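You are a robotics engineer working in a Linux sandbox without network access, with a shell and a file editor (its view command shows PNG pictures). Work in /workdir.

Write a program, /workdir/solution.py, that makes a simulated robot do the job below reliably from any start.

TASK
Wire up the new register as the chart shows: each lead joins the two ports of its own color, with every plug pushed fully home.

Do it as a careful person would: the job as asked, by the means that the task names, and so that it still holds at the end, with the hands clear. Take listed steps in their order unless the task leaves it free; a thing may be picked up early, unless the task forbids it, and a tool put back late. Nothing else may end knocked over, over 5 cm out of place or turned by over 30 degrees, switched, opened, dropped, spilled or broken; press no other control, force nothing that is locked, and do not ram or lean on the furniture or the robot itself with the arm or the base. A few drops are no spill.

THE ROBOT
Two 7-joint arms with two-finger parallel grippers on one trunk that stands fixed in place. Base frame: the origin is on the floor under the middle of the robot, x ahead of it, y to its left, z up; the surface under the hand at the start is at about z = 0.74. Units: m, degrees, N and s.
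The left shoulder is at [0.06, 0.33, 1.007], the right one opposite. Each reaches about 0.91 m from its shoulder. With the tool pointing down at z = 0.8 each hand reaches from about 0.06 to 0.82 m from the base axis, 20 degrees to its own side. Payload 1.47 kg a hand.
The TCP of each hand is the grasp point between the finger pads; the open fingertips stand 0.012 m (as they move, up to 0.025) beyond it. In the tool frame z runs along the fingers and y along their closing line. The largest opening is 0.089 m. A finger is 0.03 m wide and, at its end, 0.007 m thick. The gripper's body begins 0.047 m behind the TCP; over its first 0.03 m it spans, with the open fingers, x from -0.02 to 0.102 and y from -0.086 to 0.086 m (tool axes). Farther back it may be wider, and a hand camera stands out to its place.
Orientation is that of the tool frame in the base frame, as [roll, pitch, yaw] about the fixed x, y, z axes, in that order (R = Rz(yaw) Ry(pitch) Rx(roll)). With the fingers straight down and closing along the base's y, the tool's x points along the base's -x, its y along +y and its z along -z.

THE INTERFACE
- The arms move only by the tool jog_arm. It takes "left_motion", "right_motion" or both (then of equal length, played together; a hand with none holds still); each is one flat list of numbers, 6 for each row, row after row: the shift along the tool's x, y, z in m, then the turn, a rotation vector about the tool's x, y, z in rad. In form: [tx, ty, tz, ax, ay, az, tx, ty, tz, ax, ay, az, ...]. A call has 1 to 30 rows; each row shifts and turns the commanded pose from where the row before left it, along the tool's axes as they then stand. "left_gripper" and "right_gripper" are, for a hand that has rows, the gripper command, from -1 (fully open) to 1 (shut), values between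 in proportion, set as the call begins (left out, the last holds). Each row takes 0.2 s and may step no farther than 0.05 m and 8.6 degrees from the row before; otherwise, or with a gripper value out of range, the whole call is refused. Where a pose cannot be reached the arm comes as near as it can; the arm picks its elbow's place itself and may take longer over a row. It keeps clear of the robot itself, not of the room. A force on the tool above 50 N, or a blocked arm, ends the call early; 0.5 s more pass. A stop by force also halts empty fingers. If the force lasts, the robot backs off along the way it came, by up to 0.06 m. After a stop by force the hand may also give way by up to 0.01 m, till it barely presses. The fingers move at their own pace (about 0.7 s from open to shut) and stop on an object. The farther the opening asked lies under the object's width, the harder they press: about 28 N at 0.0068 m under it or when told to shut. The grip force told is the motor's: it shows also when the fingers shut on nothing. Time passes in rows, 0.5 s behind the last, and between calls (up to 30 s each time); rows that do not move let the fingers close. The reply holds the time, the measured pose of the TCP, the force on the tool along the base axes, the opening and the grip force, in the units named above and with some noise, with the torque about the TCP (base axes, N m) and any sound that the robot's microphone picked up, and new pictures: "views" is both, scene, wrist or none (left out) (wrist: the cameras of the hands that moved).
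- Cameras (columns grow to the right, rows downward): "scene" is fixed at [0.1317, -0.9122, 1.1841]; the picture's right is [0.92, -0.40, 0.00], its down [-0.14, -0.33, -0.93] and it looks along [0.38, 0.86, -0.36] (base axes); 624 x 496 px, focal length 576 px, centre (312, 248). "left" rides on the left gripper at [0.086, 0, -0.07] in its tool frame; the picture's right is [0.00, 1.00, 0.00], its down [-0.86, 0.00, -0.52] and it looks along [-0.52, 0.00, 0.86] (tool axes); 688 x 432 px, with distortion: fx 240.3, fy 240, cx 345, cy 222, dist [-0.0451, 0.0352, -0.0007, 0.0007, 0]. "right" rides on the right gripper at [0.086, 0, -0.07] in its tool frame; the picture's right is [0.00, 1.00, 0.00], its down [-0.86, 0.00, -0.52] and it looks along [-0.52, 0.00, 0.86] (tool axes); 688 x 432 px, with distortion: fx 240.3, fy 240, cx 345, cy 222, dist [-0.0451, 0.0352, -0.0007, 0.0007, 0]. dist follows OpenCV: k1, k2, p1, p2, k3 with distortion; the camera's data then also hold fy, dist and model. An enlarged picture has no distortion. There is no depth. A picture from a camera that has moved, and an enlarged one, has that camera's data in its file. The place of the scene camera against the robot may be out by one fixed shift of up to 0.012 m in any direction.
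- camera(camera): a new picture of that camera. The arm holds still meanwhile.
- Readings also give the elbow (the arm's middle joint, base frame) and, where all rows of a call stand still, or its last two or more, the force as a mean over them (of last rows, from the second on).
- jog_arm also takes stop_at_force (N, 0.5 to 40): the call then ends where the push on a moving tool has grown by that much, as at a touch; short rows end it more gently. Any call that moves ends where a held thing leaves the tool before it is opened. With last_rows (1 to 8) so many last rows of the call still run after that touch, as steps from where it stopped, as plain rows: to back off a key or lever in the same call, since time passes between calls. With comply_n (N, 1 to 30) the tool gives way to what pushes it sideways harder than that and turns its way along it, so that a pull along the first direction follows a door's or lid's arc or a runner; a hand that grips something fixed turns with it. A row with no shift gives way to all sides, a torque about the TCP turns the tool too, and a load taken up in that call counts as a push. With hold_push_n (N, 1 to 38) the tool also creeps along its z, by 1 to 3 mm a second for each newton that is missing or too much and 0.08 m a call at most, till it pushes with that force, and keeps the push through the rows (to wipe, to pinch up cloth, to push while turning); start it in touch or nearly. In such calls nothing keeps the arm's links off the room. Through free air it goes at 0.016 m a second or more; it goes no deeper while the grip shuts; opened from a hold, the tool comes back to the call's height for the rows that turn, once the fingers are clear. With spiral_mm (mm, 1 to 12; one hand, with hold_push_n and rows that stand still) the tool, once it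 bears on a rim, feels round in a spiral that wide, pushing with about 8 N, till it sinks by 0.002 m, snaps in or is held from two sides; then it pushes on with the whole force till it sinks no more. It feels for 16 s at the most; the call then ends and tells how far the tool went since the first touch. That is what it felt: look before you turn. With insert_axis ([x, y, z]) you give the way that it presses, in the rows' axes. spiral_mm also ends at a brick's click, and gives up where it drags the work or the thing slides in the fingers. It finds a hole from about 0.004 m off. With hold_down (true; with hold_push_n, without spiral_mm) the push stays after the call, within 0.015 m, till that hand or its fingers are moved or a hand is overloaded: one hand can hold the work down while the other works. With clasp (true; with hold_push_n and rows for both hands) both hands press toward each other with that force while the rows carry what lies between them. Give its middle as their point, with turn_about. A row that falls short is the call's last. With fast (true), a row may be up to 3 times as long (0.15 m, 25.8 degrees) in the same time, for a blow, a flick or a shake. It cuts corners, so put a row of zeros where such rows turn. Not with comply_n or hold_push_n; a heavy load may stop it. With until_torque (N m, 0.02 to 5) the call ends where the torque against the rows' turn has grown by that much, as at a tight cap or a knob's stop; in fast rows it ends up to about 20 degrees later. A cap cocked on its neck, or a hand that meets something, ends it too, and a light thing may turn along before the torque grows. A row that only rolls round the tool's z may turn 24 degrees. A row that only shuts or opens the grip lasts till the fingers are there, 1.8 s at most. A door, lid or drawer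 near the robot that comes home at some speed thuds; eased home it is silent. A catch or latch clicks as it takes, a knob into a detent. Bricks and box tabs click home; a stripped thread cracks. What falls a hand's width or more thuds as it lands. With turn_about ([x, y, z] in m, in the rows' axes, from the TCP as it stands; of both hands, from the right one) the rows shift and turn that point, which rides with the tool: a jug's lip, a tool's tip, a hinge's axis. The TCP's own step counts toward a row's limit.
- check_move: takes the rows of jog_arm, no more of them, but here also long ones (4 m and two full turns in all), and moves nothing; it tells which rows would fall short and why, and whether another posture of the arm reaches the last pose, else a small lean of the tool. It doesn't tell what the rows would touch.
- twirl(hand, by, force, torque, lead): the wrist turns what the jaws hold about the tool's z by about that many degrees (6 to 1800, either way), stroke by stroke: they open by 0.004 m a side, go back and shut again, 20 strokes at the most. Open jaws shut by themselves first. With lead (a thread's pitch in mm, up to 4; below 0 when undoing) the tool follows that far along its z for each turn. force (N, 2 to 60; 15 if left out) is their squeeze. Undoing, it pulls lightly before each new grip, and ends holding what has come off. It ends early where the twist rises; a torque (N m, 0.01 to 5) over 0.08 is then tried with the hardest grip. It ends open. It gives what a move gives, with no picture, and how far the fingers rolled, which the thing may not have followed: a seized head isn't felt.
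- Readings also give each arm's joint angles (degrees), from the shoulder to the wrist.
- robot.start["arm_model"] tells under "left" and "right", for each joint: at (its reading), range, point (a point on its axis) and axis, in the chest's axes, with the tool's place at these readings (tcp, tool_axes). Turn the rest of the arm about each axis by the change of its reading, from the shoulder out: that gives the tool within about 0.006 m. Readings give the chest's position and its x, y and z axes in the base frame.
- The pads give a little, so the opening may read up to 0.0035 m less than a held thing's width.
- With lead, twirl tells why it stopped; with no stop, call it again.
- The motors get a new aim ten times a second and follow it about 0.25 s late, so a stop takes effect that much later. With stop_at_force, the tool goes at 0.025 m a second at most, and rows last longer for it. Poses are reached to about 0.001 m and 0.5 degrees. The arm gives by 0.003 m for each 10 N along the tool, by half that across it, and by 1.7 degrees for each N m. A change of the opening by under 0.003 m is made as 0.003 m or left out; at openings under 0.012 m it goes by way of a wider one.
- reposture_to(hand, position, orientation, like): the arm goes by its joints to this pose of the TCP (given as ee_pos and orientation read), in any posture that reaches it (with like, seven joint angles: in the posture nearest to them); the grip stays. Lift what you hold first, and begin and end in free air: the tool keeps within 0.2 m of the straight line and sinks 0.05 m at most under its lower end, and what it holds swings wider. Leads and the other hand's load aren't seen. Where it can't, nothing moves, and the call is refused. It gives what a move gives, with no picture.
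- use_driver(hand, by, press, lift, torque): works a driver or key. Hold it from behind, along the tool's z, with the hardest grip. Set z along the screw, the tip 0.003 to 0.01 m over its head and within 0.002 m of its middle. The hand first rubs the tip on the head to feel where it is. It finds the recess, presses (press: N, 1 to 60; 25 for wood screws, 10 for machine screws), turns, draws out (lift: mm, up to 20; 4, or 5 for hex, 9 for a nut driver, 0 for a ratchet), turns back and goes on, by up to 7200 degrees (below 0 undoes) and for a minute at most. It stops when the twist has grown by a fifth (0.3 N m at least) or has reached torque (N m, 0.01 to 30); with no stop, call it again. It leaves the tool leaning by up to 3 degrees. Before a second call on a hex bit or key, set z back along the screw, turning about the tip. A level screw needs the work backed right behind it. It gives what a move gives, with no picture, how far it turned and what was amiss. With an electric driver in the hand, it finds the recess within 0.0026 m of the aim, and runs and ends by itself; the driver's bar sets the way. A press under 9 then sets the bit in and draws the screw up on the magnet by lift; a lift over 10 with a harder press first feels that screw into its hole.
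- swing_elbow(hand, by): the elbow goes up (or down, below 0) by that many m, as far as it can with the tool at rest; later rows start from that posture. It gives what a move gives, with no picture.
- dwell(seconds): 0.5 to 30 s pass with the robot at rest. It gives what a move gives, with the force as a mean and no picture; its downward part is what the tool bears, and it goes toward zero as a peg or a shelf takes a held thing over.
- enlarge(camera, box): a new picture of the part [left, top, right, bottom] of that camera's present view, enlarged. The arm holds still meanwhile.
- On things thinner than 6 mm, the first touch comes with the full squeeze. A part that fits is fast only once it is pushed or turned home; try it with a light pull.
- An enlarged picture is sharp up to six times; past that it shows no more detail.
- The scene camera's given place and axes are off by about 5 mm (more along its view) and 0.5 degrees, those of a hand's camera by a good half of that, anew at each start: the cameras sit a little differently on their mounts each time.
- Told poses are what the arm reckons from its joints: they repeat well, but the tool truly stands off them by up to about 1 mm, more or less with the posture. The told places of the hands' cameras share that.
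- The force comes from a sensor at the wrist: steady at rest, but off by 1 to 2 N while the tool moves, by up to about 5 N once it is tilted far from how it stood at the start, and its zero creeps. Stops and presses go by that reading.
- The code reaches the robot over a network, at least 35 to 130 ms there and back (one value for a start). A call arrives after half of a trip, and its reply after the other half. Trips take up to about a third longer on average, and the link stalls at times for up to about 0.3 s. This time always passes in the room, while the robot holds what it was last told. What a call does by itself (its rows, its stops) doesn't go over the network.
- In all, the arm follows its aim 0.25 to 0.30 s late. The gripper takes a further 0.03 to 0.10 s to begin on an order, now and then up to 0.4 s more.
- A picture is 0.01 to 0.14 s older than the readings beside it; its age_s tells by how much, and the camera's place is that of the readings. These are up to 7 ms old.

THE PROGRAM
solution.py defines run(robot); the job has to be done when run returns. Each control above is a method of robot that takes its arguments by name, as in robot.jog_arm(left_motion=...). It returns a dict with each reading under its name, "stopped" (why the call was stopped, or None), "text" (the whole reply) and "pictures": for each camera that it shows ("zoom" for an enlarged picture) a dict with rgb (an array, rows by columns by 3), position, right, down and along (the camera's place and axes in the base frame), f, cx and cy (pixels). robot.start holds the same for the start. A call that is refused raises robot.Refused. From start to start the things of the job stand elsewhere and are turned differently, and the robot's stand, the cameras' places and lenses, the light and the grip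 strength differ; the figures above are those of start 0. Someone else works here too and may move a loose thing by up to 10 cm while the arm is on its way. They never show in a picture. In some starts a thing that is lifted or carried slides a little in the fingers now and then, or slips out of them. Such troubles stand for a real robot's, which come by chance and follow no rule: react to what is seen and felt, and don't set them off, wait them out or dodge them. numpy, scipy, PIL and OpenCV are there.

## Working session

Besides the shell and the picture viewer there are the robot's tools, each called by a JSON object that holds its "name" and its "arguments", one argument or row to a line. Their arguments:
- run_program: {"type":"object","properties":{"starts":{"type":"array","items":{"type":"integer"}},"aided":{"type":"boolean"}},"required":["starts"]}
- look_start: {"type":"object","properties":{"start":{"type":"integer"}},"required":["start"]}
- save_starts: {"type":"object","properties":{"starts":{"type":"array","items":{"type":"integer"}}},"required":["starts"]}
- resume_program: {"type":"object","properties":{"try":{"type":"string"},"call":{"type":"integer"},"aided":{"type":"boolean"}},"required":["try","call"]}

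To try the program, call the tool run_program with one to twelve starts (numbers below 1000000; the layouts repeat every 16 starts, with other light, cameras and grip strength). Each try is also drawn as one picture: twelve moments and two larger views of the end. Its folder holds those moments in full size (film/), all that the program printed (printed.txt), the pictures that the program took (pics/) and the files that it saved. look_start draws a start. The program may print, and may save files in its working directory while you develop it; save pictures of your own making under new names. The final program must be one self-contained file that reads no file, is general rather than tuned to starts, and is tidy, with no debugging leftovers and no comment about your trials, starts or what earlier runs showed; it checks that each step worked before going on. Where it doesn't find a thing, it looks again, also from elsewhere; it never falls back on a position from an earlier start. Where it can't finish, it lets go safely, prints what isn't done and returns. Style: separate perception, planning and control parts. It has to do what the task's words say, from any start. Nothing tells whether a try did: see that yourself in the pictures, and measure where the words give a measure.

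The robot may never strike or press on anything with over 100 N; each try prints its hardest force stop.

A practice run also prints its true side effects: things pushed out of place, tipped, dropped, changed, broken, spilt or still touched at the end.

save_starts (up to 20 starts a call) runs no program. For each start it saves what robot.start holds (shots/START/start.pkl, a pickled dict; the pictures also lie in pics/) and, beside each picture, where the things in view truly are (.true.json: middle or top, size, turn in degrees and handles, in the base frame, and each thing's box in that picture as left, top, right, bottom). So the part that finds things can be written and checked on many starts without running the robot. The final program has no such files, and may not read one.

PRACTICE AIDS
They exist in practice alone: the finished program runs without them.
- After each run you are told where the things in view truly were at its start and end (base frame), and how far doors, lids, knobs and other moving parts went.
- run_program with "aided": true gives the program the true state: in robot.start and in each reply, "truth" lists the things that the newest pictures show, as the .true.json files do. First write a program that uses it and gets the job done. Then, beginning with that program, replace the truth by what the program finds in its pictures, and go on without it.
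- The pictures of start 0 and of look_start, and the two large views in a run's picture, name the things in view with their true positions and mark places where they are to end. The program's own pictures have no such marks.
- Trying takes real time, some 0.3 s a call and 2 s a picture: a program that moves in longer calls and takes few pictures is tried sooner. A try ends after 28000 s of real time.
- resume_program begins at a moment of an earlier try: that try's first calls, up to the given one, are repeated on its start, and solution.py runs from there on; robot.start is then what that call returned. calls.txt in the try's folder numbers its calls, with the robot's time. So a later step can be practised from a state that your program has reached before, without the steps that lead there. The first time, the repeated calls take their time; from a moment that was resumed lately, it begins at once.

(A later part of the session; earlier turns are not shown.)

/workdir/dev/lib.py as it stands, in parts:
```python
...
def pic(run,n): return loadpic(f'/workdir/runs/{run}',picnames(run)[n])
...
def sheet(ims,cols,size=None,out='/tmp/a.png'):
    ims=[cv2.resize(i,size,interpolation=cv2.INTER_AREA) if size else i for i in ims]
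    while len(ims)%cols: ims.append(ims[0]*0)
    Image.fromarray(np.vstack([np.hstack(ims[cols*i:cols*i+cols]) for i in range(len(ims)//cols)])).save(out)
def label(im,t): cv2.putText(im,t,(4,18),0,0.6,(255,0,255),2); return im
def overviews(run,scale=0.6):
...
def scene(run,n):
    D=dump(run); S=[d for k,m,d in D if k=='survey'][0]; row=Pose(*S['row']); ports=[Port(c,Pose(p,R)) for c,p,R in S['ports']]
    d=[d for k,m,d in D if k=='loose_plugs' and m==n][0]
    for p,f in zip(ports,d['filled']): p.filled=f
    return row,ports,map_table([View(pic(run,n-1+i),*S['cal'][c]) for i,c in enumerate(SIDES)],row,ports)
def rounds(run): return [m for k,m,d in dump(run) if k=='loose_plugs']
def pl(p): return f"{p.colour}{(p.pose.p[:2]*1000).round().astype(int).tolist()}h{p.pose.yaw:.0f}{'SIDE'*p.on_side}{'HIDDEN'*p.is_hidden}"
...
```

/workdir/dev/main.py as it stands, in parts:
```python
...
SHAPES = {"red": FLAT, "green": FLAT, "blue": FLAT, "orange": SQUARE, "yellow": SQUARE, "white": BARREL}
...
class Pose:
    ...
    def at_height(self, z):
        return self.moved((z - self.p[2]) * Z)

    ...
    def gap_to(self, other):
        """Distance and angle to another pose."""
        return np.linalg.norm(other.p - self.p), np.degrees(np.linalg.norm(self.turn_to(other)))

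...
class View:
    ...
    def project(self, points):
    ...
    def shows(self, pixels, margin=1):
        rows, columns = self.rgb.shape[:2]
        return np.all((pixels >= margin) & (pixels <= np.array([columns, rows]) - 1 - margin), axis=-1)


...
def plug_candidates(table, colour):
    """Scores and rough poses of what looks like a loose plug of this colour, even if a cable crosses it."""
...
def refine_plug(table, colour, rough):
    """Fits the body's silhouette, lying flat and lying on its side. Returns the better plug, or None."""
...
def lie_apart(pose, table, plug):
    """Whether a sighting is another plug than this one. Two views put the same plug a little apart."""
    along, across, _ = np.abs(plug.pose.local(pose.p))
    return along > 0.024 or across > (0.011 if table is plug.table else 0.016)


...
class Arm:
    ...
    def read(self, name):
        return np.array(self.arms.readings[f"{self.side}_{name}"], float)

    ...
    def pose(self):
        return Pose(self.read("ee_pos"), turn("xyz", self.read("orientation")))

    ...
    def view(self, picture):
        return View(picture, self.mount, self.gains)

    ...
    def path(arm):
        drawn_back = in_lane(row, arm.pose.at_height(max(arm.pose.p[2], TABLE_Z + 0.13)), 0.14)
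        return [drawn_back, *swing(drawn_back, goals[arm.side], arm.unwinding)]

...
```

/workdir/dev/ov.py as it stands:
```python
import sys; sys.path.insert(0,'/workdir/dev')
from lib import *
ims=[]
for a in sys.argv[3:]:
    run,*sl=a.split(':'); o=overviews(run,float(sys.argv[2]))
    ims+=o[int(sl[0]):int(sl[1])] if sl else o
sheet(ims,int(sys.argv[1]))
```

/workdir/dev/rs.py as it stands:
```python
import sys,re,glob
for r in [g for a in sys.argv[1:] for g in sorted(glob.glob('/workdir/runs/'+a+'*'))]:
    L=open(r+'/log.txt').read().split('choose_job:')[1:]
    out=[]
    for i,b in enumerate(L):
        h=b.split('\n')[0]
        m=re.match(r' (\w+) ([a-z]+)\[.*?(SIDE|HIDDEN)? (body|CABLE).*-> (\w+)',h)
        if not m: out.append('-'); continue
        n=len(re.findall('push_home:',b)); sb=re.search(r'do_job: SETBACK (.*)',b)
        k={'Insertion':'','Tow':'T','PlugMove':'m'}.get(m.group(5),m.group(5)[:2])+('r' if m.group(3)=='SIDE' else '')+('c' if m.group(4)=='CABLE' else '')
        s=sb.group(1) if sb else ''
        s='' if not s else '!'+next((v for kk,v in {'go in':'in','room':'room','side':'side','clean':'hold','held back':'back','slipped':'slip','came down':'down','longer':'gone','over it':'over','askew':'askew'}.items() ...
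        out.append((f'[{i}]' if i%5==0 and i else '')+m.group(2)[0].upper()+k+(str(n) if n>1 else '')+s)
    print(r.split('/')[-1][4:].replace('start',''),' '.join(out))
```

View /tmp/a.png

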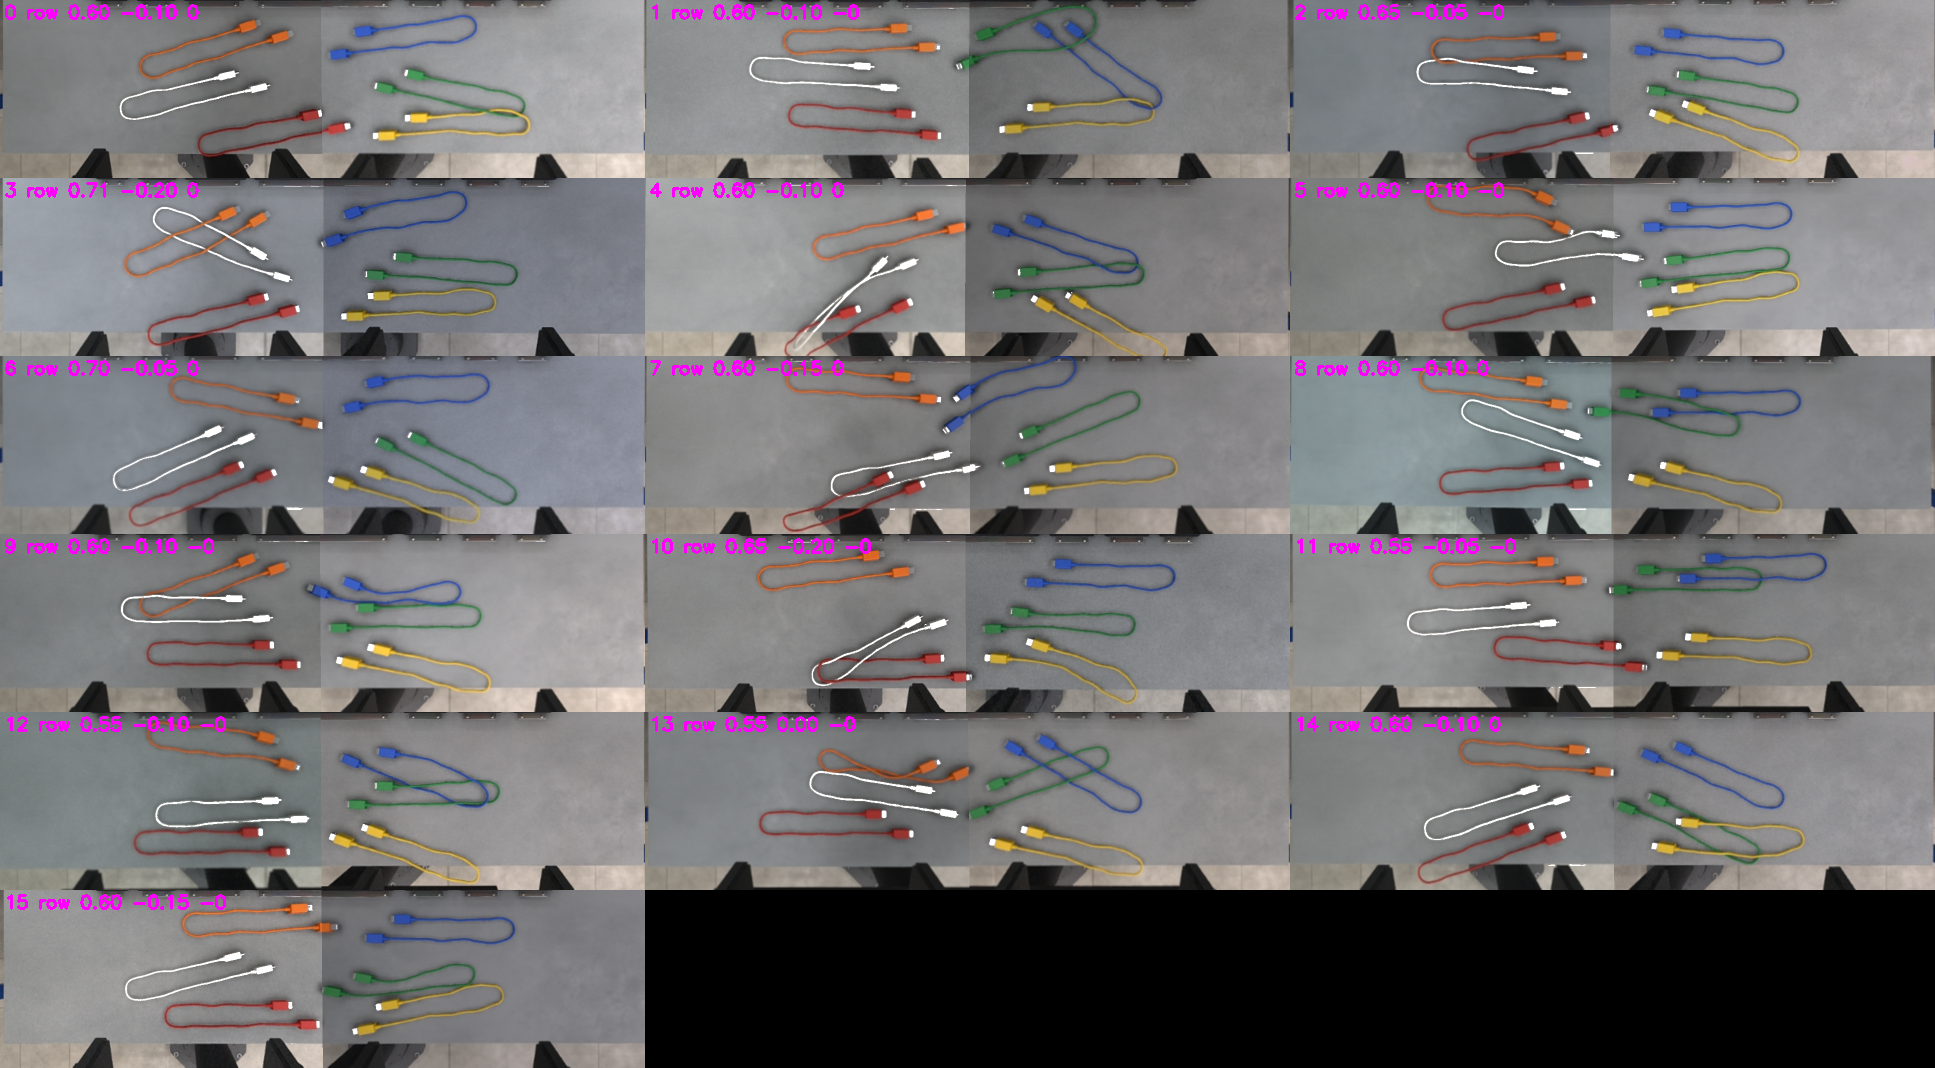

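```bash
cd /workdir && python dev/rs.py 014 015 019 023 026 027 | cut -c1-260; python dev/ov.py 4 0.37 023_start15:4:16 023_start3:4:16
```

```text
10 
11 
12 
14 
15 
4 
6 
7 
8 
9 
1 RLec GLec YLerc OLec!down OLec!down [5]GLec GLec BLec BLec!back YLec [10]YLec OLec
3 GLec RLec BLec YLerc YLec [5]YLec WLec OLec B B [10]O O
4 WLec!room YLerc YLerc WLec!room OLec [5]WLec!room OLec WLec!room WLec!room RLec [10]BLec OLec
7 YLerc GLec RLec OLec BLec [5]BLec!back WLec BLec B B [10]GLec G
1 WTc RTc YTrc GTc BTc!down [5]BTc YTc O
15 WTc BTc RTc YTrc GTc [5]O!down Omc Omc
3 GTc RTc BTc YTrc WTc [5]Om O O!side
4 YTrc WTc BTc RTc GTc!down [5]GTc O Omc!down
1 Y W R G W [5]R Y Bmc B O [10]O!down O!down Omc Bmc!down Omc [15]O Bmc!back Bmc B!back B!side [20]Bmr B!side Bmr Gmc!room
15 R G Y W W [5]G Y R O!room Bmc [10]B!back B B O!room Omc!room [15]Omc!back O Omc!down Omc!back O
3 Y G R W!in W!in [5]W!in W!in W Y R [10]O!back W!hold Omc O!in O!in [15]Omc!down Omc O!in Omc Omc [20]O!in Omc Om Om
4 Y W G R O [5]W B B!hold G Y [10]R Bmc!back B!room Bmc!down O [15]Bmc!down Bmc Bmc!down Bmc!room Bmc!down [20]Bmc!down Bmc Bm B!hold
1 Y W R G W [5]R Y OT Omc O [10]Bmc Gmc Gmc G BT [15]B!hold Bmc B
11 Y W R G W [5]R Y G OT Omc!room [10]Omc!down Omc!room Omc!down Omc!down Omc!room [15]Omc!down Omc O BT!slip
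12 Y W R G W [5]Y G R OT Omc [10]O Bmc!down Bmc BT Bmc [15]B
13 Y R G W W [5]Y R G OT O [10]Bmc BT5!in BT!side Bmr Bmc [15]Bmc BT!side Bmr BT!side
3 Y R G W G [5]W R Y Bm BT [10]Bmc B Omc OT O
4 Y W R G W [5]R Y G OT Omc!room [10]Omc O Bmc!back BT!back BT!hold [15]Bmc BT!back Bmc BT!back
8 Y R G W W [5]R Y G BT Bmc [10]B OT Omc O
9 Y R G W G [5]W R Y BT Bmc!back [10]Bmc!room Bmc!room Bmc!room Bmc!room Bmc!room [15]Bmc!room Bmc!room Bmc!room Bmc!room
17 Y W R G W [5]R Y BLic B!side B!side [10]Bmr B4!in B Gmc!back G!down [15]Gmc Bmc!gone Bmc!gone Gmc G [20]Bm!gone Bm!gone
19 Y W2 R G G [5]Y W R BLic B!side [10]B!side Bmr B OLic OLic [15]O B O
20 Y W R G R [5]Y3 G Wmc W BLic [10]B B OLic O6!in OLic [15]O!side O!side Omr O!side Omr [20]O!side Omr
24 Y W G R W [5]R Y G4 BLic B6!in [10]B B6!in B6!in Bmc!down B6!in [15]Bmc!down Bmc!down B4 OLic!slip OLic [20]O O6!in
25 Y W G R W [5]R G2 Y6!in Y BLic!slip [10]BLic B2 B OLic!back OLic!down [15]OLic O6!in OLic Omc!room Omc!down [20]O6!in O
27 Y W R G W [5]R Y G BLic B [10]B OLic O6!in OLic O [15]O5!in Omc O!side Omr O!side [20]Omr O!side
28 Y W R G W [5]R Gmc G Y BLic [10]B B OLic O!side O [15]O!side Omr Omc!back Omc!down O!room [20]Omc!back Omc!down
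29 Y R W G W [5]R Y G OLic O!hold [10]Omc O O BLic!down BLic!back [15]BLic BLic B B!down Bmc!hold [20]Bmc!down Bmc!gone
```

View /tmp/a.png

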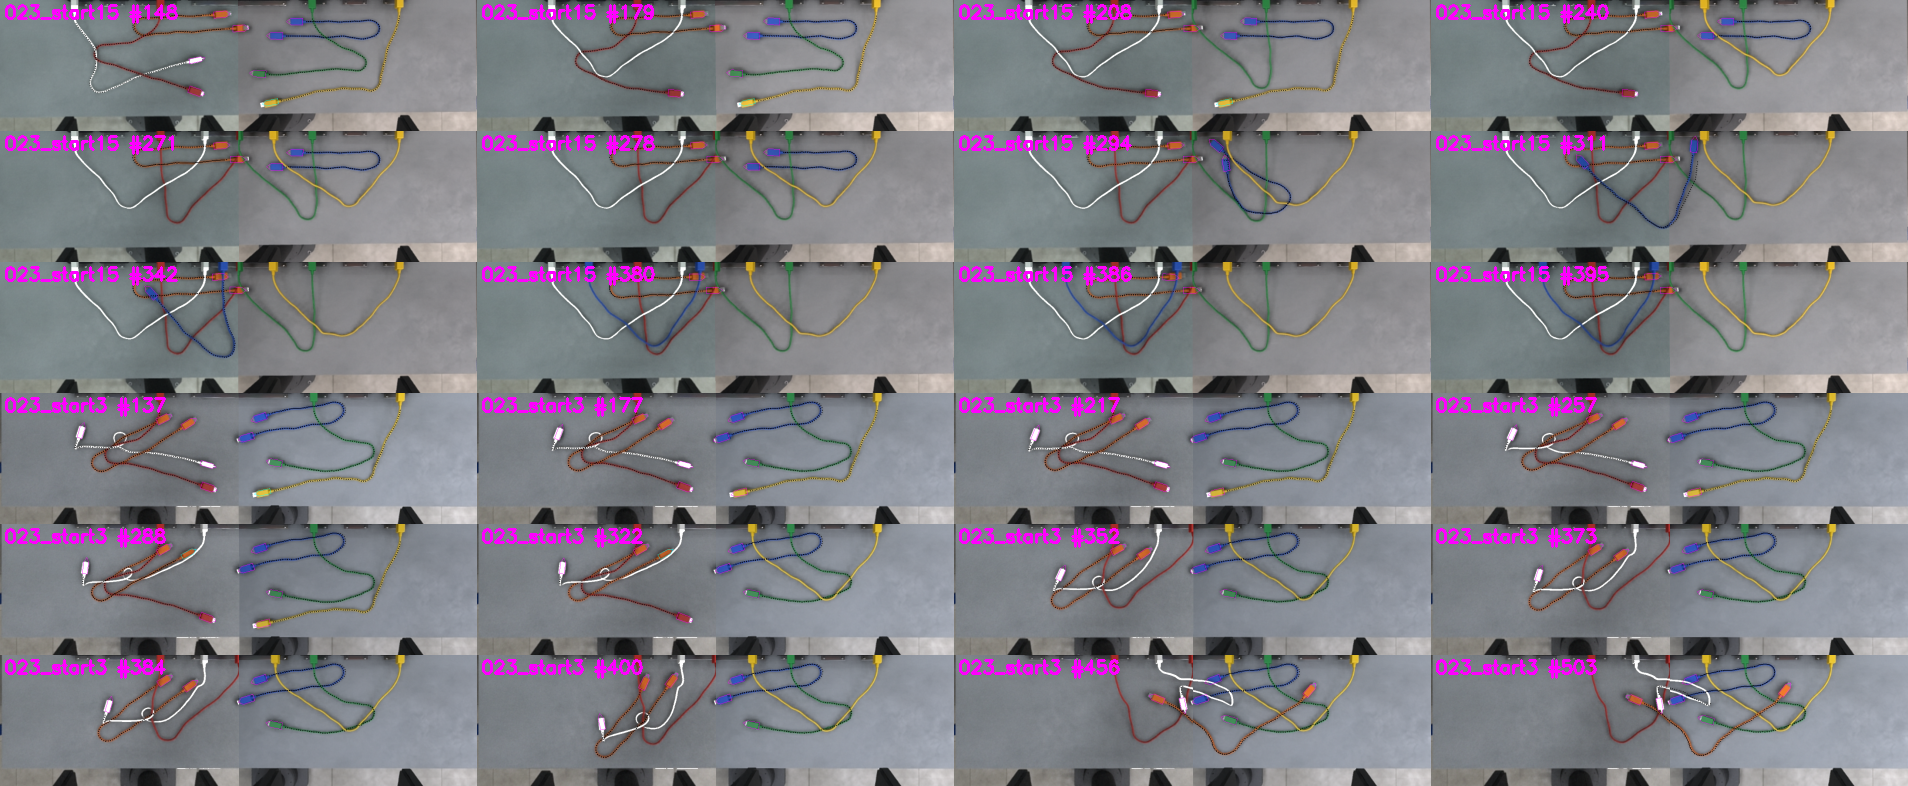

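```bash
cd /workdir && cat src/30_plugs.py; sed -n 185,192p src/40_plan.py
```

```text
# ----------------------------------------------------------------------------
# Perception: plugs and cables
# ----------------------------------------------------------------------------

def body_corners(section, inset=0.0):
    halves = np.array([HALF_BODY, section[0] / 2, section[1] / 2]) - inset
    return np.array(list(itertools.product((-1, 1), repeat=3))) * halves


def body_outline(view, pose, section):
    """The silhouette of a plug's rounded body from this view, but for where its collar hides it."""
    corners = body_corners(section, BODY_ROUNDING)
    hull = corners[cv2.convexHull(view.project(pose.apply(corners)).astype(np.float32), returnPoints=False).ravel()]
    sides = list(zip(hull, np.roll(hull, -1, axis=0)))
    outline = Outline([(start, end, (0, 0, 0)) for start, end in sides], BODY_ROUNDING, spacing=0.0007)
    behind = np.linspace(-HALF_BODY, -HALF_BODY - 2 * COLLAR, 30)[:, None] * X
    collar = view.project(pose.apply(behind))
    distance = np.linalg.norm(outline.pixels(view, pose)[0][:, None] - collar, axis=2).min(1)
    return outline.part(distance > 0.0043 * view.focal[0] / view.depth(pose.p))


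class TableMap:
    """One view laid out on the table, a millimetre a cell, with the places of each colour."""

    CELL = 0.001
    LEVEL = 0.005
    OVERHANG = 0.045

    def __init__(self, view, row, ports):
        self.view = view
        depth, half_length = TABLE_DEPTH + self.OVERHANG, TABLE_HALF_LENGTH - 0.005
        self.frame = row @ Pose(np.array([-depth, -half_length, self.LEVEL]))
        cells = grid(np.arange(0, depth, self.CELL), np.arange(0, 2 * half_length, self.CELL))
        pixels = view.project(self.frame.apply(cells))
        rgb = sample(view.rgb, pixels)
        brightness = rgb.mean(2)
        self.seen = view.shows(pixels)
        self.grey = np.median(brightness[self.seen]) if self.seen.any() else 1.0
        self.seen &= rgb.max(2) > 0.45 * self.grey
        plain = self.seen & (np.ptp(rgb, axis=2) < 0.2 * brightness)
        filled = np.where(plain, np.maximum(brightness, 0.85 * self.grey), self.grey)
        grey = cv2.medianBlur(np.clip(filled, 1, 255).astype(np.uint8), 61).astype(np.float32)
        self.masks = {colour: mask * self.seen for colour, mask in colour_masks(rgb, grey).items()}
        self.masks["white"][:round(self.OVERHANG / self.CELL) + 2] = 0  # the floor
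        self.masks["white"][-14:] = 0  # the devices' shiny feet
        self.range = np.linalg.norm(self.frame.apply(cells) - view.origin, axis=2) + ~self.seen
        self.row, self.seated = row, [port for port in ports if port.filled]
        self.loose = np.ones(self.seen.shape, bool)
        for port in self.seated:
            self.loose &= ~self.body_mask(port.seat, (FLAT.width, SQUARE.height), 0.005)

    def clutter(self):
        return np.max(list(self.masks.values()), axis=0)

    def others(self):
        """For each colour, the places of all the others."""
        return {colour: np.max([self.masks[name] for name in SHAPES if name != colour], axis=0) for colour in SHAPES}

    def cells(self, points):
        """The map's (column, row) where the view shows these points."""
        rays = points - self.view.origin
        reach = (self.frame.p[2] - self.view.origin[2]) / rays[..., 2:]
        return self.frame.local(self.view.origin + reach * rays)[..., 1::-1] / self.CELL

    def body_mask(self, pose, section, margin):
        """The cells that a plug's body, grown by a margin, covers in the view."""
        corners = self.cells(pose.apply(body_corners(section, -margin))).round().astype(np.int32)
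        return cv2.fillConvexPoly(np.zeros(self.seen.shape, np.uint8), cv2.convexHull(corners), 1) > 0

    def at(self, layer, points):
        cells = self.cells(points)
        return ndimage.map_coordinates(layer, [cells[..., 1], cells[..., 0]], order=0)

    def overhung(self, points, colour):
        """The share of these points that other leads pass over, on their way down from their ports."""
        depth = -self.row.local(points)[..., :1]
        raised = points * (1, 1, 0) + (PORT_Z - (PORT_Z - TABLE_Z) * ramp(depth, 0.04, 0.14)) * Z
        layers = [self.at(self.masks[port.colour], raised) for port in self.seated if port.colour != colour]
        return np.mean((np.max(layers, axis=0) > 0.5) & (depth[..., 0] < 0.125)) if layers else 0.0

    def place_of(self, cell):
        return self.frame.apply(np.r_[cell, 0] * self.CELL)


def map_table(views, row, ports):
    """The maps of two views, each filled in where the other one sees much better."""
    tables = [TableMap(view, row, ports) for view in views]
    for table, other in zip(tables, tables[::-1]):
        for colour, mask in table.masks.items():
            np.copyto(mask, other.masks[colour], where=other.range < table.range - 0.12)
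    return tables


def nearest_table(tables, point):
    return min(tables, key=lambda table: np.linalg.norm(table.view.origin - point))


def plug_template(width, heading):
    """Weights for a plug's own colour, 2 mm a cell: for it on the body and the tail, against it all round."""
    cells = Pose(np.zeros(3), turn("z", heading)).local(grid(*[(np.arange(86) - 42.5) * TableMap.CELL] * 2))
    along, across = cells[..., 0], np.abs(cells[..., 1])
    body = (np.abs(along) < HALF_BODY - 0.001) & (across < width / 2 - 0.001)
    tail = (along < -HALF_BODY - 0.003) & (along > -0.040) & (across < 0.0022)
    nose = (along > HALF_BODY + 0.006) & (along < 0.040) & (across < 0.004)
    flank = (np.abs(along) < HALF_BODY + 0.012) & (across > width / 2 + 0.002) & (across < width / 2 + 0.008)
    shoulder = (np.abs(np.abs(along) - HALF_BODY - 0.007) < 0.004) & (across > 0.005) & (across < width / 2 + 0.002)
    inside = body / body.sum() + 0.5 * tail / tail.sum()
    outside = 0.4 * nose / nose.sum() + 0.6 * flank / flank.sum() + 0.5 * shoulder / shoulder.sum()
    return 4 * halved(inside), 4 * halved(outside)


def halved(layer):
    return cv2.resize(layer.astype(np.float32), None, fx=0.5, fy=0.5, interpolation=cv2.INTER_AREA)


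HEADINGS = np.arange(0, 360, 8)
TEMPLATES = {shape: [plug_template(shape.width, heading) for heading in HEADINGS] for shape in (FLAT, SQUARE, BARREL)}


def match_plug(table, colour, own, allowed, cell):
    """The score and the pose of the best fit of a plug near this cell of the map."""
    search, reach = 16, 16 + 43
    window = tuple(slice(index, index + 2 * reach) for index in cell)
    own, allowed = (halved(np.pad(layer, reach)[window]) for layer in (own, allowed))
    scores = np.array([cv2.matchTemplate(allowed, inside, cv2.TM_CCORR) - cv2.matchTemplate(own, outside, cv2.TM_CCORR)
                       for inside, outside in TEMPLATES[SHAPES[colour]]])
    k, *shift = np.unravel_index(np.argmax(scores), scores.shape)
    return scores.max(), Pose(table.place_of(cell + 2 * np.array(shift) - search - 0.5), table.frame.turned(HEADINGS[k]).R)


def plug_candidates(table, colour):
    """Scores and rough poses of what looks like a loose plug of this colour, even if a cable crosses it."""
    own = table.masks[colour] * table.loose
    allowed = np.maximum(own, 0.6 * table.others[colour])
    thick = cv2.GaussianBlur(own, (0, 0), 4.0)
    peaks = np.argwhere((thick == cv2.dilate(thick, np.ones((21, 21)))) & (thick > 0.62))
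    peaks = sorted(peaks, key=lambda cell: -thick[tuple(cell)])
    spots = [cell for k, cell in enumerate(peaks) if all(np.linalg.norm(cell - other) > 8 for other in peaks[:k])]
    return [match_plug(table, colour, own, allowed, cell) for cell in spots[:10]]


def refine_plug(table, colour, rough):
    """Fits the body's silhouette, lying flat and lying on its side. Returns the better plug, or None."""
    view, shade = table.view, colour_shade(table.view, colour)
    scale = view.focal[0] / view.depth(rough.p)
    fits = []
    for on_side in (False,) if SHAPES[colour].is_round else (False, True):
        section = Plug(colour, rough, on_side).section
        rest = rough.at_height(TABLE_Z + section[1] / 2)
        rest = Pose(view.on_plane(view.project(rough.p), rest.p, Z)[0], rough.R)

        def place(values):
            return rest @ Pose(np.r_[values[:2], 0], turn("z", values[2]))

        outline = body_outline(view, rest, section)
        reaches = np.maximum(np.array([0.004, 0.002, 0.001]) * scale, 2)
        values, _ = fit_outline(view, shade, outline, place, (0.004, 0.004, 8), reaches)
        offsets, _ = edge_offsets(shade, *outline.pixels(view, place(values)), reaches[1])
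        misfit = np.mean(np.minimum(np.abs(offsets) / scale, 0.002)) + 0.0002 * on_side
        fits.append((misfit, Plug(colour, place(values), on_side, table)))
    misfit, plug = min(fits, key=lambda fit: fit[0])
    return plug if misfit < 0.0014 else None


def find_plugs(tables, colour, wanted):
    """At most so many loose plugs of one colour: the surest ones, each from the nearest view."""
    sightings = [(score - np.linalg.norm(pose.p - table.view.origin), pose, table)
                 for table in tables for score, pose in plug_candidates(table, colour) if score > 0.9]
    plugs = []
    for _, pose, table in sorted(sightings, key=lambda sighting: -sighting[0]):
        if len(plugs) < wanted and all(lie_apart(pose, table, plug) for plug in plugs):
            plug = refine_plug(table, colour, pose)
            if plug:
                plug.cable = trace_cable(table, colour, plug.pose.ahead(-HALF_BODY - COLLAR))
                plugs.append(plug)
    return plugs


def lie_apart(pose, table, plug):
    """Whether a sighting is another plug than this one. Two views put the same plug a little apart."""
    along, across, _ = np.abs(plug.pose.local(pose.p))
    return along > 0.024 or across > (0.011 if table is plug.table else 0.016)


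CABLE_STEP = 0.006


def trace_cable(table, colour, start):
    """Follows a cable backward from a pose on it, also under other cables. Points are CABLE_STEP apart."""
    allowed = np.maximum(table.masks[colour], 0.4 * table.others[colour])
    points, heading = [start.at_height(TABLE_Z + CABLE / 2).p], start.yaw + 180
    bends, last_seen = np.arange(-40, 41, 4), 1
    while len(points) < min(LEAD_LENGTH / CABLE_STEP, last_seen + 8):
        angles = np.radians(heading + bends)
        ways = np.c_[np.cos(angles), np.sin(angles), np.zeros(len(angles))]
        probes = points[-1] + ways[:, None] * np.linspace(0.003, 0.014, 8)[:, None]
        scores = table.at(allowed, probes).mean(1)
        best = np.argmax(ndimage.gaussian_filter1d(scores, 1.2) - 0.15 * (bends / 40) ** 2)
        if scores[best] < 0.25:
            break
        heading += bends[best]
        points.append(points[-1] + CABLE_STEP * ways[best])
        if table.at(table.masks[colour], points[-1][None])[0] > 0.3:
            last_seen = len(points)
    return centred(table, colour, np.array(points[:last_seen]))


def centred(table, colour, cable):
    """The traced points, each moved across to the cable's middle."""
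    if len(cable) < 3:
        return cable
    normals = np.cross(Z, np.gradient(cable, axis=0))
    normals /= np.linalg.norm(normals, axis=1, keepdims=True)
    offsets = np.linspace(-0.006, 0.006, 13)
    weights = table.at(table.masks[colour], cable[:, None] + normals[:, None] * offsets[:, None])
    return cable + normals * (weights @ offsets / (weights.sum(1) + 0.5))[:, None]


def sag(cable, index, span):
    """From a point of a cable to the middle of the chord that reaches so many points to either side."""
    return (cable[index - span] + cable[index + span]) / 2 - cable[index]


def bend_index(cable):
    """Where a traced cable bends most about its middle; if no bend shows, where its middle would be."""
    sags = {index: np.linalg.norm(sag(cable, index, 5)) for index in range(26, min(len(cable) - 5, 52))}
    return max((index for index in sags if sags[index] > 0.009), key=sags.get, default=40)


def bend_of(plug):
    """The bend of a plug's lead, or the nearest point to it that shows."""
    return plug.cable[min(bend_index(plug.cable), len(plug.cable) - 1)]


def covered_length(plug):
    """How much of a plug's cable lies under other leads."""
    steps = np.arange(0, len(plug.cable) - 1, 0.125)
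    points = np.stack([np.interp(steps, np.arange(len(plug.cable)), column) for column in plug.cable.T], 1)
    table = plug.table
    is_covered = table.at(table.others[plug.colour], points) > table.at(table.masks[plug.colour], points) + 0.3
    return is_covered.sum() * CABLE_STEP / 8


def cable_pose(cable, index):
    """The pose on a traced cable at one of its points, heading for its first."""
    return Pose(cable[index], turn("z", azimuth(cable[max(index - 2, 0)] - cable[index + 2])))


def cable_through(table, colour, place):
    """The pose on a straight piece of cable that runs through this place, or None."""
    piece = grid(np.linspace(-0.015, 0.015, 16), (-0.0012, 0, 0.0012))
    poses = [Pose(place, turn("z", degrees)) for degrees in range(0, 180, 4)]
    scores = table.at(table.masks[colour], np.array([pose.apply(piece) for pose in poses])).mean((1, 2))
    return poses[np.argmax(scores)] if scores.max() > 0.6 else None


def piece_shift(table, colour, piece):
    """The least shift, if possible across it, that puts these points of a cable onto it in this map; or None."""
    shifts = grid(*[np.arange(-0.03, 0.0301, 0.001)] * 2).reshape(-1, 3)
    matches = table.at(cv2.GaussianBlur(table.masks[colour], (0, 0), 1.5), shifts[:, None] + piece).mean(1)
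    best = np.argmax(matches - 6 * np.linalg.norm(shifts, axis=1) - 15 * np.abs(shifts @ unit(piece[-1] - piece[0])))
    return shifts[best] if matches[best] > 0.4 else None


def hidden_plugs(tables, colour, known):
    """Plugs at those ends of the longest piece of a lead's cable that lie at none of the known points."""
    traces = [(np.zeros((0, 3)), None)]
    for table in tables:
        cells = np.argwhere(ndimage.binary_erosion(table.masks[colour] * table.loose > 0.6))
        for cell in cells[::len(cells) // 5 + 1]:
            seed = cable_through(table, colour, table.place_of(cell))
            if seed:
                halves = trace_cable(table, colour, seed), trace_cable(table, colour, seed.turned(180))
                traces.append((np.vstack([halves[0][::-1], halves[1][1:]]), table))
    cable, table = max(traces, key=lambda trace: len(trace[0]))
    ends = [Plug(colour, cable_pose(way, 4).ahead(0.026), False, table, way[4:], True)
            for way in (cable, cable[::-1]) if len(cable) > 15]
    gaps = [min((np.linalg.norm((end.pose.p - point)[:2]) for point in known), default=1) for end in ends]
    return [ends[k] for k in np.argsort(gaps)[::-1] if gaps[k] > 0.04]


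def loose_plugs(tables, ports):
    """The plugs that are still to be plugged in."""
    plugs = []
    for colour in SHAPES:
        own = [port for port in ports if port.colour == colour]
        wanted = sum(not port.filled for port in own)
        found = find_plugs(tables, colour, wanted) if wanted else []
        if wanted and not found:
            found = hidden_plugs(tables, colour, [port.seat.p for port in own if port.filled])[:wanted]
        plugs += found
    return plugs


def holds_plug(tables, port):
    """Whether the nearest view shows a plug of the port's colour in it."""
    table = nearest_table(tables, port.pose.p)
    back = grid(np.linspace(-0.013, -0.003, 6), np.linspace(-0.003, 0.003, 4), SHAPES[port.colour].height / 2)
    rgb = sample(table.view.rgb, table.view.project(port.seat.apply(back)))
    return colour_masks(rgb, table.grey)[port.colour].mean() > 0.3


def measure_held_plug(view, colour, expected):
    """The pose of the plug between the fingers, which may have slid from the expected one; or None."""
    shape, shade = SHAPES[colour], colour_shade(view, colour)

    def place(values):
        along, across, widening, lengthening = values
        return expected @ Pose(np.array([along, across, 0]), np.diag([1 + lengthening, 1 + widening, 1]))

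    outline, ends = (body_outline(view, expected, (shape.width, shape.height)) for _ in range(2))
    ends.part(np.abs(ends.tangents[:, 1]) > 0.7)
    ends.part(np.abs(ends.points[:, 1]) > 0.003)
    trials = [(along, 0, 0, 0) for along in np.arange(-0.009, 0.0091, 0.0005)]
    start = best_placement(view, shade, ends, place, trials, 3)
    values, found = fit_outline(view, shade, outline, place, (0.004, 0.0005, 0.05, 0.01), (4, 3, 2), start)
    return place(values * (1, 1, 0, 0)) if found.mean() > 0.4 else None
        """The pose at which the hand turns back, and its turn against the pose at the port."""
        onward = -np.sign(self.port.pose.local(self.start.p)[1])
        return Pose(self.port.pose.apply(TOW * (1, onward, 1)), end.turned(60 * onward).R), 60 * onward

    def carrying_path(self, row, lifted, end):
        far, turned = self.far_end(end)
        first, above = in_lane(row, lifted), end.at_height(lifted.p[2])
        out, back = swing(first, far, self.carrying_turn + turned), swing(far, in_lane(row, above), -turned)
```

```bash
cd /workdir && cat dev/ed.py; python - <<'E'
import sys; sys.path.insert(0,'/workdir/dev')
from lib import *
run='029_start32'
L=open(f'/workdir/runs/{run}/log.txt').read().split('choose_job:')
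for b in L[8:12]:
    print('\n'.join(l[:200] for l in b.split('\n') if not l.startswith('   #')))
rs=rounds(run)
ims=overviews(run,0.6)[7:10]
n=[int(m.group(1)) for m in re.finditer(r'#(\d+) enlarge',L[10])][0]
ims.append(cv2.resize(pic(run,n)['rgb'],ims[0].shape[1::-1]))
sheet(ims,2)
E
```

```text
class Ed:
    def __init__(s, name): s.path = f'/workdir/src/{name}.py'; s.s = open(s.path).read()
    def cut(s, a, b, new=''):
        assert s.s.count(a) >= 1, a
        i = s.s.index(a); j = s.s.index(b, i) if b else len(s.s)
        s.s = s.s[:i] + new + s.s[j:]; return s
    def rep(s, a, b):
        assert s.s.count(a) == 1, (a, s.s.count(a))
        s.s = s.s.replace(a, b); return s
    def __enter__(s): return s
    def __exit__(s, t, *a):
        if t is None: open(s.path, 'w').write(s.s)
 right yellow[282.0, -209.0]h85 CABLE[308.0, -287.0] t0 c0.66 -> PlugMove [361.0, -269.0]h0 turns -25 -85 cost 0.21 (0.1s)
look_at_grip: yellow[282.0, -209.0]h85 obs 0.02 moved [0.0, 0.0, 0.0] [0.0, 0.0, 0.0] (0.2s)
take_hold: w 0.0028 z 0.7655 [-57.0, -59.4, 16.5] [-180.0, 0.0, -109.7] (0.0s)
do_job: OK (0.3s)
look_over_table:  (0.4s)
loose_plugs: blue[537.0, -183.0]h97 blue[491.0, -132.0]h99 orange[546.0, 53.0]h-72 orange[525.0, -11.0]h-72 yellow[486.0, -383.0]h123 filled w11 w11 g11 y11 g11 r11 r11 (0.8s)

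 right yellow[486.0, -383.0]h123 CABLE[512.0, -425.0] t0 c0.36 -> PlugMove [486.0, -413.0]h123 turns -76 -0 cost 0.02 (0.1s)
look_at_grip: yellow[486.0, -383.0]h123 obs 0.00 moved [0.5, 1.9, 0.0] [0.0, 0.0, 0.0] (0.2s)
take_hold: w 0.0025 z 0.7649 [-47.0, 15.0, 16.5] [180.0, 0.0, 160.6] (0.0s)
do_job: OK (0.3s)
look_over_table:  (0.3s)
loose_plugs: blue[537.0, -182.0]h97 blue[492.0, -132.0]h99 orange[546.0, 53.0]h-72 orange[525.0, -11.0]h-72 yellow[401.0, 70.0]h10 filled w11 w11 g11 y11 g11 r11 r11 (0.9s)

 right yellow[401.0, 70.0]h10 body[396.0, 70.0] t5 c0.09 -> Insertion [585.0, -209.0]h0 turns 190 -10 cost 0.19 (0.1s)
look_at_grip: SETBACK it is no longer where it lay
do_job: SETBACK it is no longer where it lay
look_over_table:  (0.4s)
loose_plugs: blue[537.0, -182.0]h97 blue[492.0, -132.0]h99 orange[546.0, 53.0]h-72 orange[525.0, -11.0]h-72 yellow[396.0, 72.0]h-11 filled w11 w11 g11 y11 g11 r11 r11 (0.9s)

 right yellow[396.0, 72.0]h-11 body[391.0, 73.0] t5 c2.04 -> Insertion [585.0, -209.0]h0 turns 169 11 cost 0.17 (0.1s)
look_at_grip: SETBACK it is no longer where it lay
do_job: SETBACK it is no longer where it lay
look_over_table:  (0.4s)
loose_plugs: blue[537.0, -182.0]h97 blue[491.0, -132.0]h99 orange[546.0, 53.0]h-72 orange[525.0, -11.0]h-72 yellow[395.0, 75.0]h3 filled w11 w11 g11 y11 g11 r11 r11 (1.0s)
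```

View /tmp/a.png

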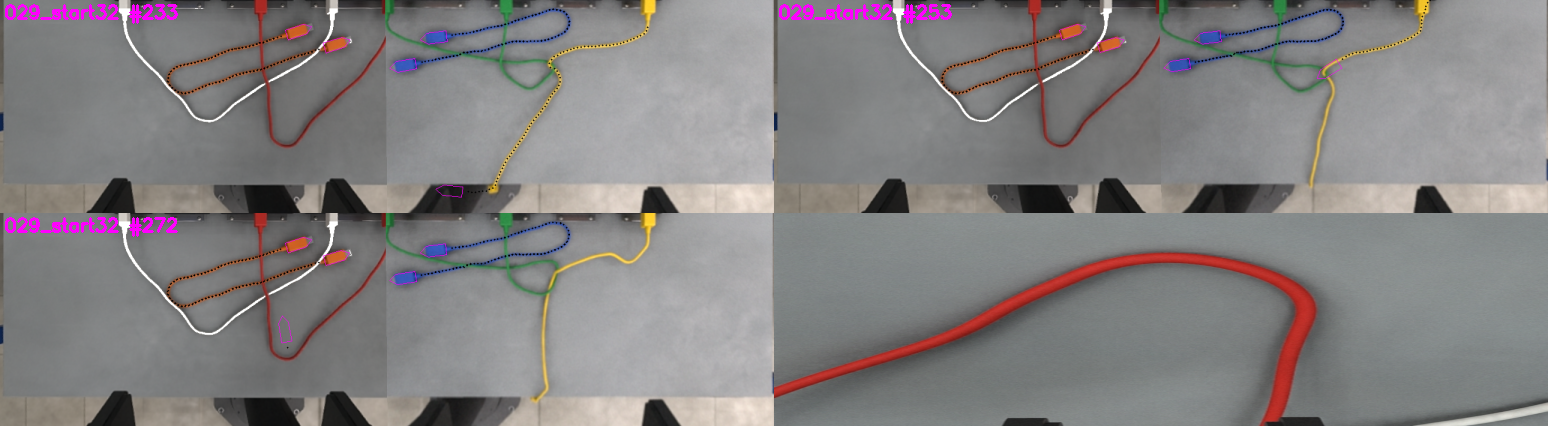

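```bash
cd /workdir && cat src/10_camera.py | sed -n 45,136p && python - <<'E'
import sys; sys.path.insert(0,'/workdir/dev')
from lib import *
row,ports,T=scene('029_start32',272)
for t in T:
    for s,p in plug_candidates(t,'yellow'):
        r=refine_plug(t,'yellow',p)
        print(round(s,2),(p.p*1000).round(),round(p.yaw),r and pl(r))
E
```

```text
def sample(image, pixels):
    """Bilinear values of an image at pixels of shape (a, b, 2)."""
    pixels = pixels.astype(np.float32)
    return cv2.remap(image, pixels[..., 0], pixels[..., 1], cv2.INTER_LINEAR, borderMode=cv2.BORDER_REPLICATE)


class Outline:
    """Points on the edges of a thing, in its own frame, each with a direction and a point on its bright side."""

    def __init__(self, edges, radius=0.0, spacing=0.001):
        points, tangents, insides, numbers = [], [], [], []
        for number, (start, end, inside) in enumerate(edges):
            start, end = np.asarray(start, float), np.asarray(end, float)
            count = max(3, int(np.linalg.norm(end - start) / spacing))
            for share in (np.arange(count) + 0.5) / count:
                points.append(start + share * (end - start))
                tangents.append(unit(end - start))
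                insides.append(inside)
                numbers.append(number)
        self.points, self.tangents = np.array(points), np.array(tangents)
        self.insides, self.numbers, self.radius = np.array(insides, float), np.array(numbers), radius

    def part(self, keep):
        """Drops all but these points."""
        self.points, self.tangents, self.insides = self.points[keep], self.tangents[keep], self.insides[keep]
        self.numbers = np.unique(self.numbers[keep], return_inverse=True)[1]
        return self

    def pixels(self, view, pose):
        """The outline's pixels and outward normals when the thing has this pose."""
        points = pose.apply(self.points)
        pixels = view.project(points)
        along = view.project(points + 1e-4 * self.tangents @ pose.R.T) - pixels
        normals = along[:, ::-1] * [1, -1] / (np.linalg.norm(along, axis=1, keepdims=True) + 1e-12)
        normals *= np.sign(((pixels - view.project(pose.apply(self.insides))) * normals).sum(1))[:, None]
        if self.radius:
            rays = points - view.origin
            outward = np.cross(rays, self.tangents @ pose.R.T)
            outward /= np.linalg.norm(outward, axis=1, keepdims=True)
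            step = view.project(points + self.radius * outward) - pixels
            pixels = pixels + normals * np.abs((step * normals).sum(1))[:, None]
        return pixels, normals


def edge_offsets(shade, pixels, normals, reach):
    """How far along each normal the shade drops most, and how steeply."""
    steps = np.arange(-reach - 2, reach + 2.01, 0.5)
    profiles = sample(shade, pixels[:, None] + steps[None, :, None] * normals[:, None])
    drop = -ndimage.gaussian_filter1d(profiles, 1.6, order=1, axis=1, mode="nearest")
    best = np.argmax((drop * np.exp(-0.5 * (steps / (1.5 * reach)) ** 2))[:, 4:-4], axis=1) + 4
    rows = np.arange(len(best))
    before, peak, after = drop[rows, best - 1], drop[rows, best], drop[rows, best + 1]
    bend = np.minimum(before - 2 * peak + after, -1e-9)
    return steps[best] + 0.5 * np.clip(0.5 * (before - after) / bend, -1, 1), np.maximum(peak, 0)


def fit_outline(view, shade, outline, place, spread, reaches, start=None):
    """Fits the pose place(values) so that the outline lies on the shade's edges.

    `spread` says how far each value is expected from zero. Returns the values and, for each
    edge, the share of its points that ended on an edge of the picture.
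    """
    spread = np.asarray(spread, float)
    values = np.zeros(len(spread)) if start is None else np.asarray(start, float)
    for reach in reaches:
        pixels, normals = outline.pixels(view, place(values))
        offsets, strength = edge_offsets(shade, pixels, normals, reach)
        targets = pixels + offsets[:, None] * normals
        weight = np.minimum(strength / (np.percentile(strength, 60) + 1e-9), 1) * view.shows(targets, 2)
        scale = max(0.6, 0.25 * reach)

        def misses(trial):
            return ((outline.pixels(view, place(trial))[0] - targets) * normals).sum(1)

        for _ in range(6):
            miss = misses(values)
            slope = np.stack([(misses(values + 0.01 * step) - miss) * 100 for step in np.diag(spread)], 1)
            trust = weight / (1 + (miss / scale) ** 2) / scale ** 2
            normal = slope.T @ (slope * trust[:, None]) + np.eye(len(spread))
            values = values - spread * np.linalg.solve(normal, slope.T @ (trust * miss) + values / spread)
    found = (np.abs(misses(values)) < 1.5) & (weight > 0.25)
    return values, np.bincount(outline.numbers, found) / np.bincount(outline.numbers)


def best_placement(view, shade, outline, place, trials, gap):
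    """Of the trial values, those for which the shade is brightest inside the outline against outside."""
    def contrast(values):
        pixels, normals = outline.pixels(view, place(values))
        pairs = sample(shade, np.stack([pixels - gap * normals, pixels + gap * normals], 1))
        return np.sum(pairs[:, 0] - pairs[:, 1])

    return max(trials, key=contrast)
1.37 [ 585. -534.  745.] 0 yellow[401, 70]h10
0.86 [ 305. -361.  745.] 176 None
0.91 [ 445. -360.  745.] 0 yellow[445, -354]h0
0.91 [ 310. -364.  745.] -176 None
0.87 [ 532. -460.  745.] -72 yellow[448, -134]h-76
0.91 [ 507. -389.  745.] 112 None
0.91 [ 310. -365.  745.] -176 None
0.86 [ 305. -361.  745.] 176 yellow[314, -360]h-173
0.91 [ 445. -360.  745.] 0 yellow[441, -359]h-7SIDE
0.92 [ 552. -532.  745.] -32 yellow[551, -526]h-33
0.91 [ 310. -364.  745.] -176 yellow[316, -359]h-173
0.87 [ 532. -460.  745.] -72 yellow[537, -457]h-82
0.91 [ 507. -389.  745.] 112 yellow[513, -391]h117
0.91 [ 310. -365.  745.] -176 None
```

```bash
cd /workdir && nproc && cat > /tmp/sc.py <<'E'
import sys; sys.path.insert(0,'/workdir/dev')
from lib import *
from multiprocessing import Pool
def one(a):
    run,n=a
    row,ports,T=scene(run,n); out=[]
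    for colour in SHAPES:
        wanted=sum(not p.filled for p in ports if p.colour==colour)
        if not wanted: continue
        S=[(s-np.linalg.norm(p.p-t.view.origin),s,p,t) for t in T for s,p in plug_candidates(t,colour) if s>0.85 and t.view.shows(t.view.project(p.p[None]))[0]]
        plugs=[]
        for _,s,p,t in sorted(S,key=lambda e:-e[0]):
            if len(plugs)<wanted and all(lie_apart(p,t,q) for q in plugs):
                r=refine_plug(t,colour,p)
                if r:
                    plugs.append(r)
                    px=t.view.project(p.p).astype(int); im=np.pad(t.view.rgb,((40,40),(40,40),(0,0)))[px[1]+10:px[1]+70,px[0]+10:px[0]+70]
                    out.append((s,colour,run,n,r.pose.gap_to(p.at_height(r.pose.p[2])),cv2.resize(im,(120,120),interpolation=cv2.INTER_CUBIC)))
    return out
jobs=[(os.path.basename(r),n) for r in sorted(glob.glob('/workdir/runs/029*')+glob.glob('/workdir/runs/026*')) for n in rounds(os.path.basename(r))[4::2]]
with Pool(4) as P: R=[e for o in P.map(one,jobs) for e in o]
R.sort(key=lambda e:e[0]); print(len(R),np.percentile([e[0] for e in R],[1,5,10,25,50]))
sheet([label(e[5].copy(),f'{e[0]:.2f}{e[1][0]} {e[4][0]*1000:.0f}') for e in R[:60]],15)
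E
time python /tmp/sc.py
```

```text
2
659 [0.92762722 1.2128287  1.28536019 1.3507036  1.39750934]Traceback (most recent call last):
    typemode, rawmode, color_modes = _fromarray_typemap[typekey]
                                     ~~~~~~~~~~~~~~~~~~^^^^^^^^^
KeyError: ((1, 1, 3), '<f4')

The above exception was the direct cause of the following exception:

Traceback (most recent call last):
  File "/tmp/sc.py", line 23, in <module>
    sheet([label(e[5].copy(),f'{e[0]:.2f}{e[1][0]} {e[4][0]*1000:.0f}') for e in R[:60]],15)
    ~~~~~^^^^^^^^^^^^^^^^^^^^^^^^^^^^^^^^^^^^^^^^^^^^^^^^^^^^^^^^^^^^^^^^^^^^^^^^^^^^^^^^^^^
  File "/workdir/dev/lib.py", line 46, in sheet
    Image.fromarray(np.vstack([np.hstack(ims[cols*i:cols*i+cols]) for i in range(len(ims)//cols)])).save(out)
    ~~~~~~~~~~~~~~~^^^^^^^^^^^^^^^^^^^^^^^^^^^^^^^^^^^^^^^^^^^^^^^^^^^^^^^^^^^^^^^^^^^^^^^^^^^^^^^^
TypeError: Cannot handle this data type: (1, 1, 3), <f4

real	1m44.358s
user	3m19.959s
sys	0m3.469s
```

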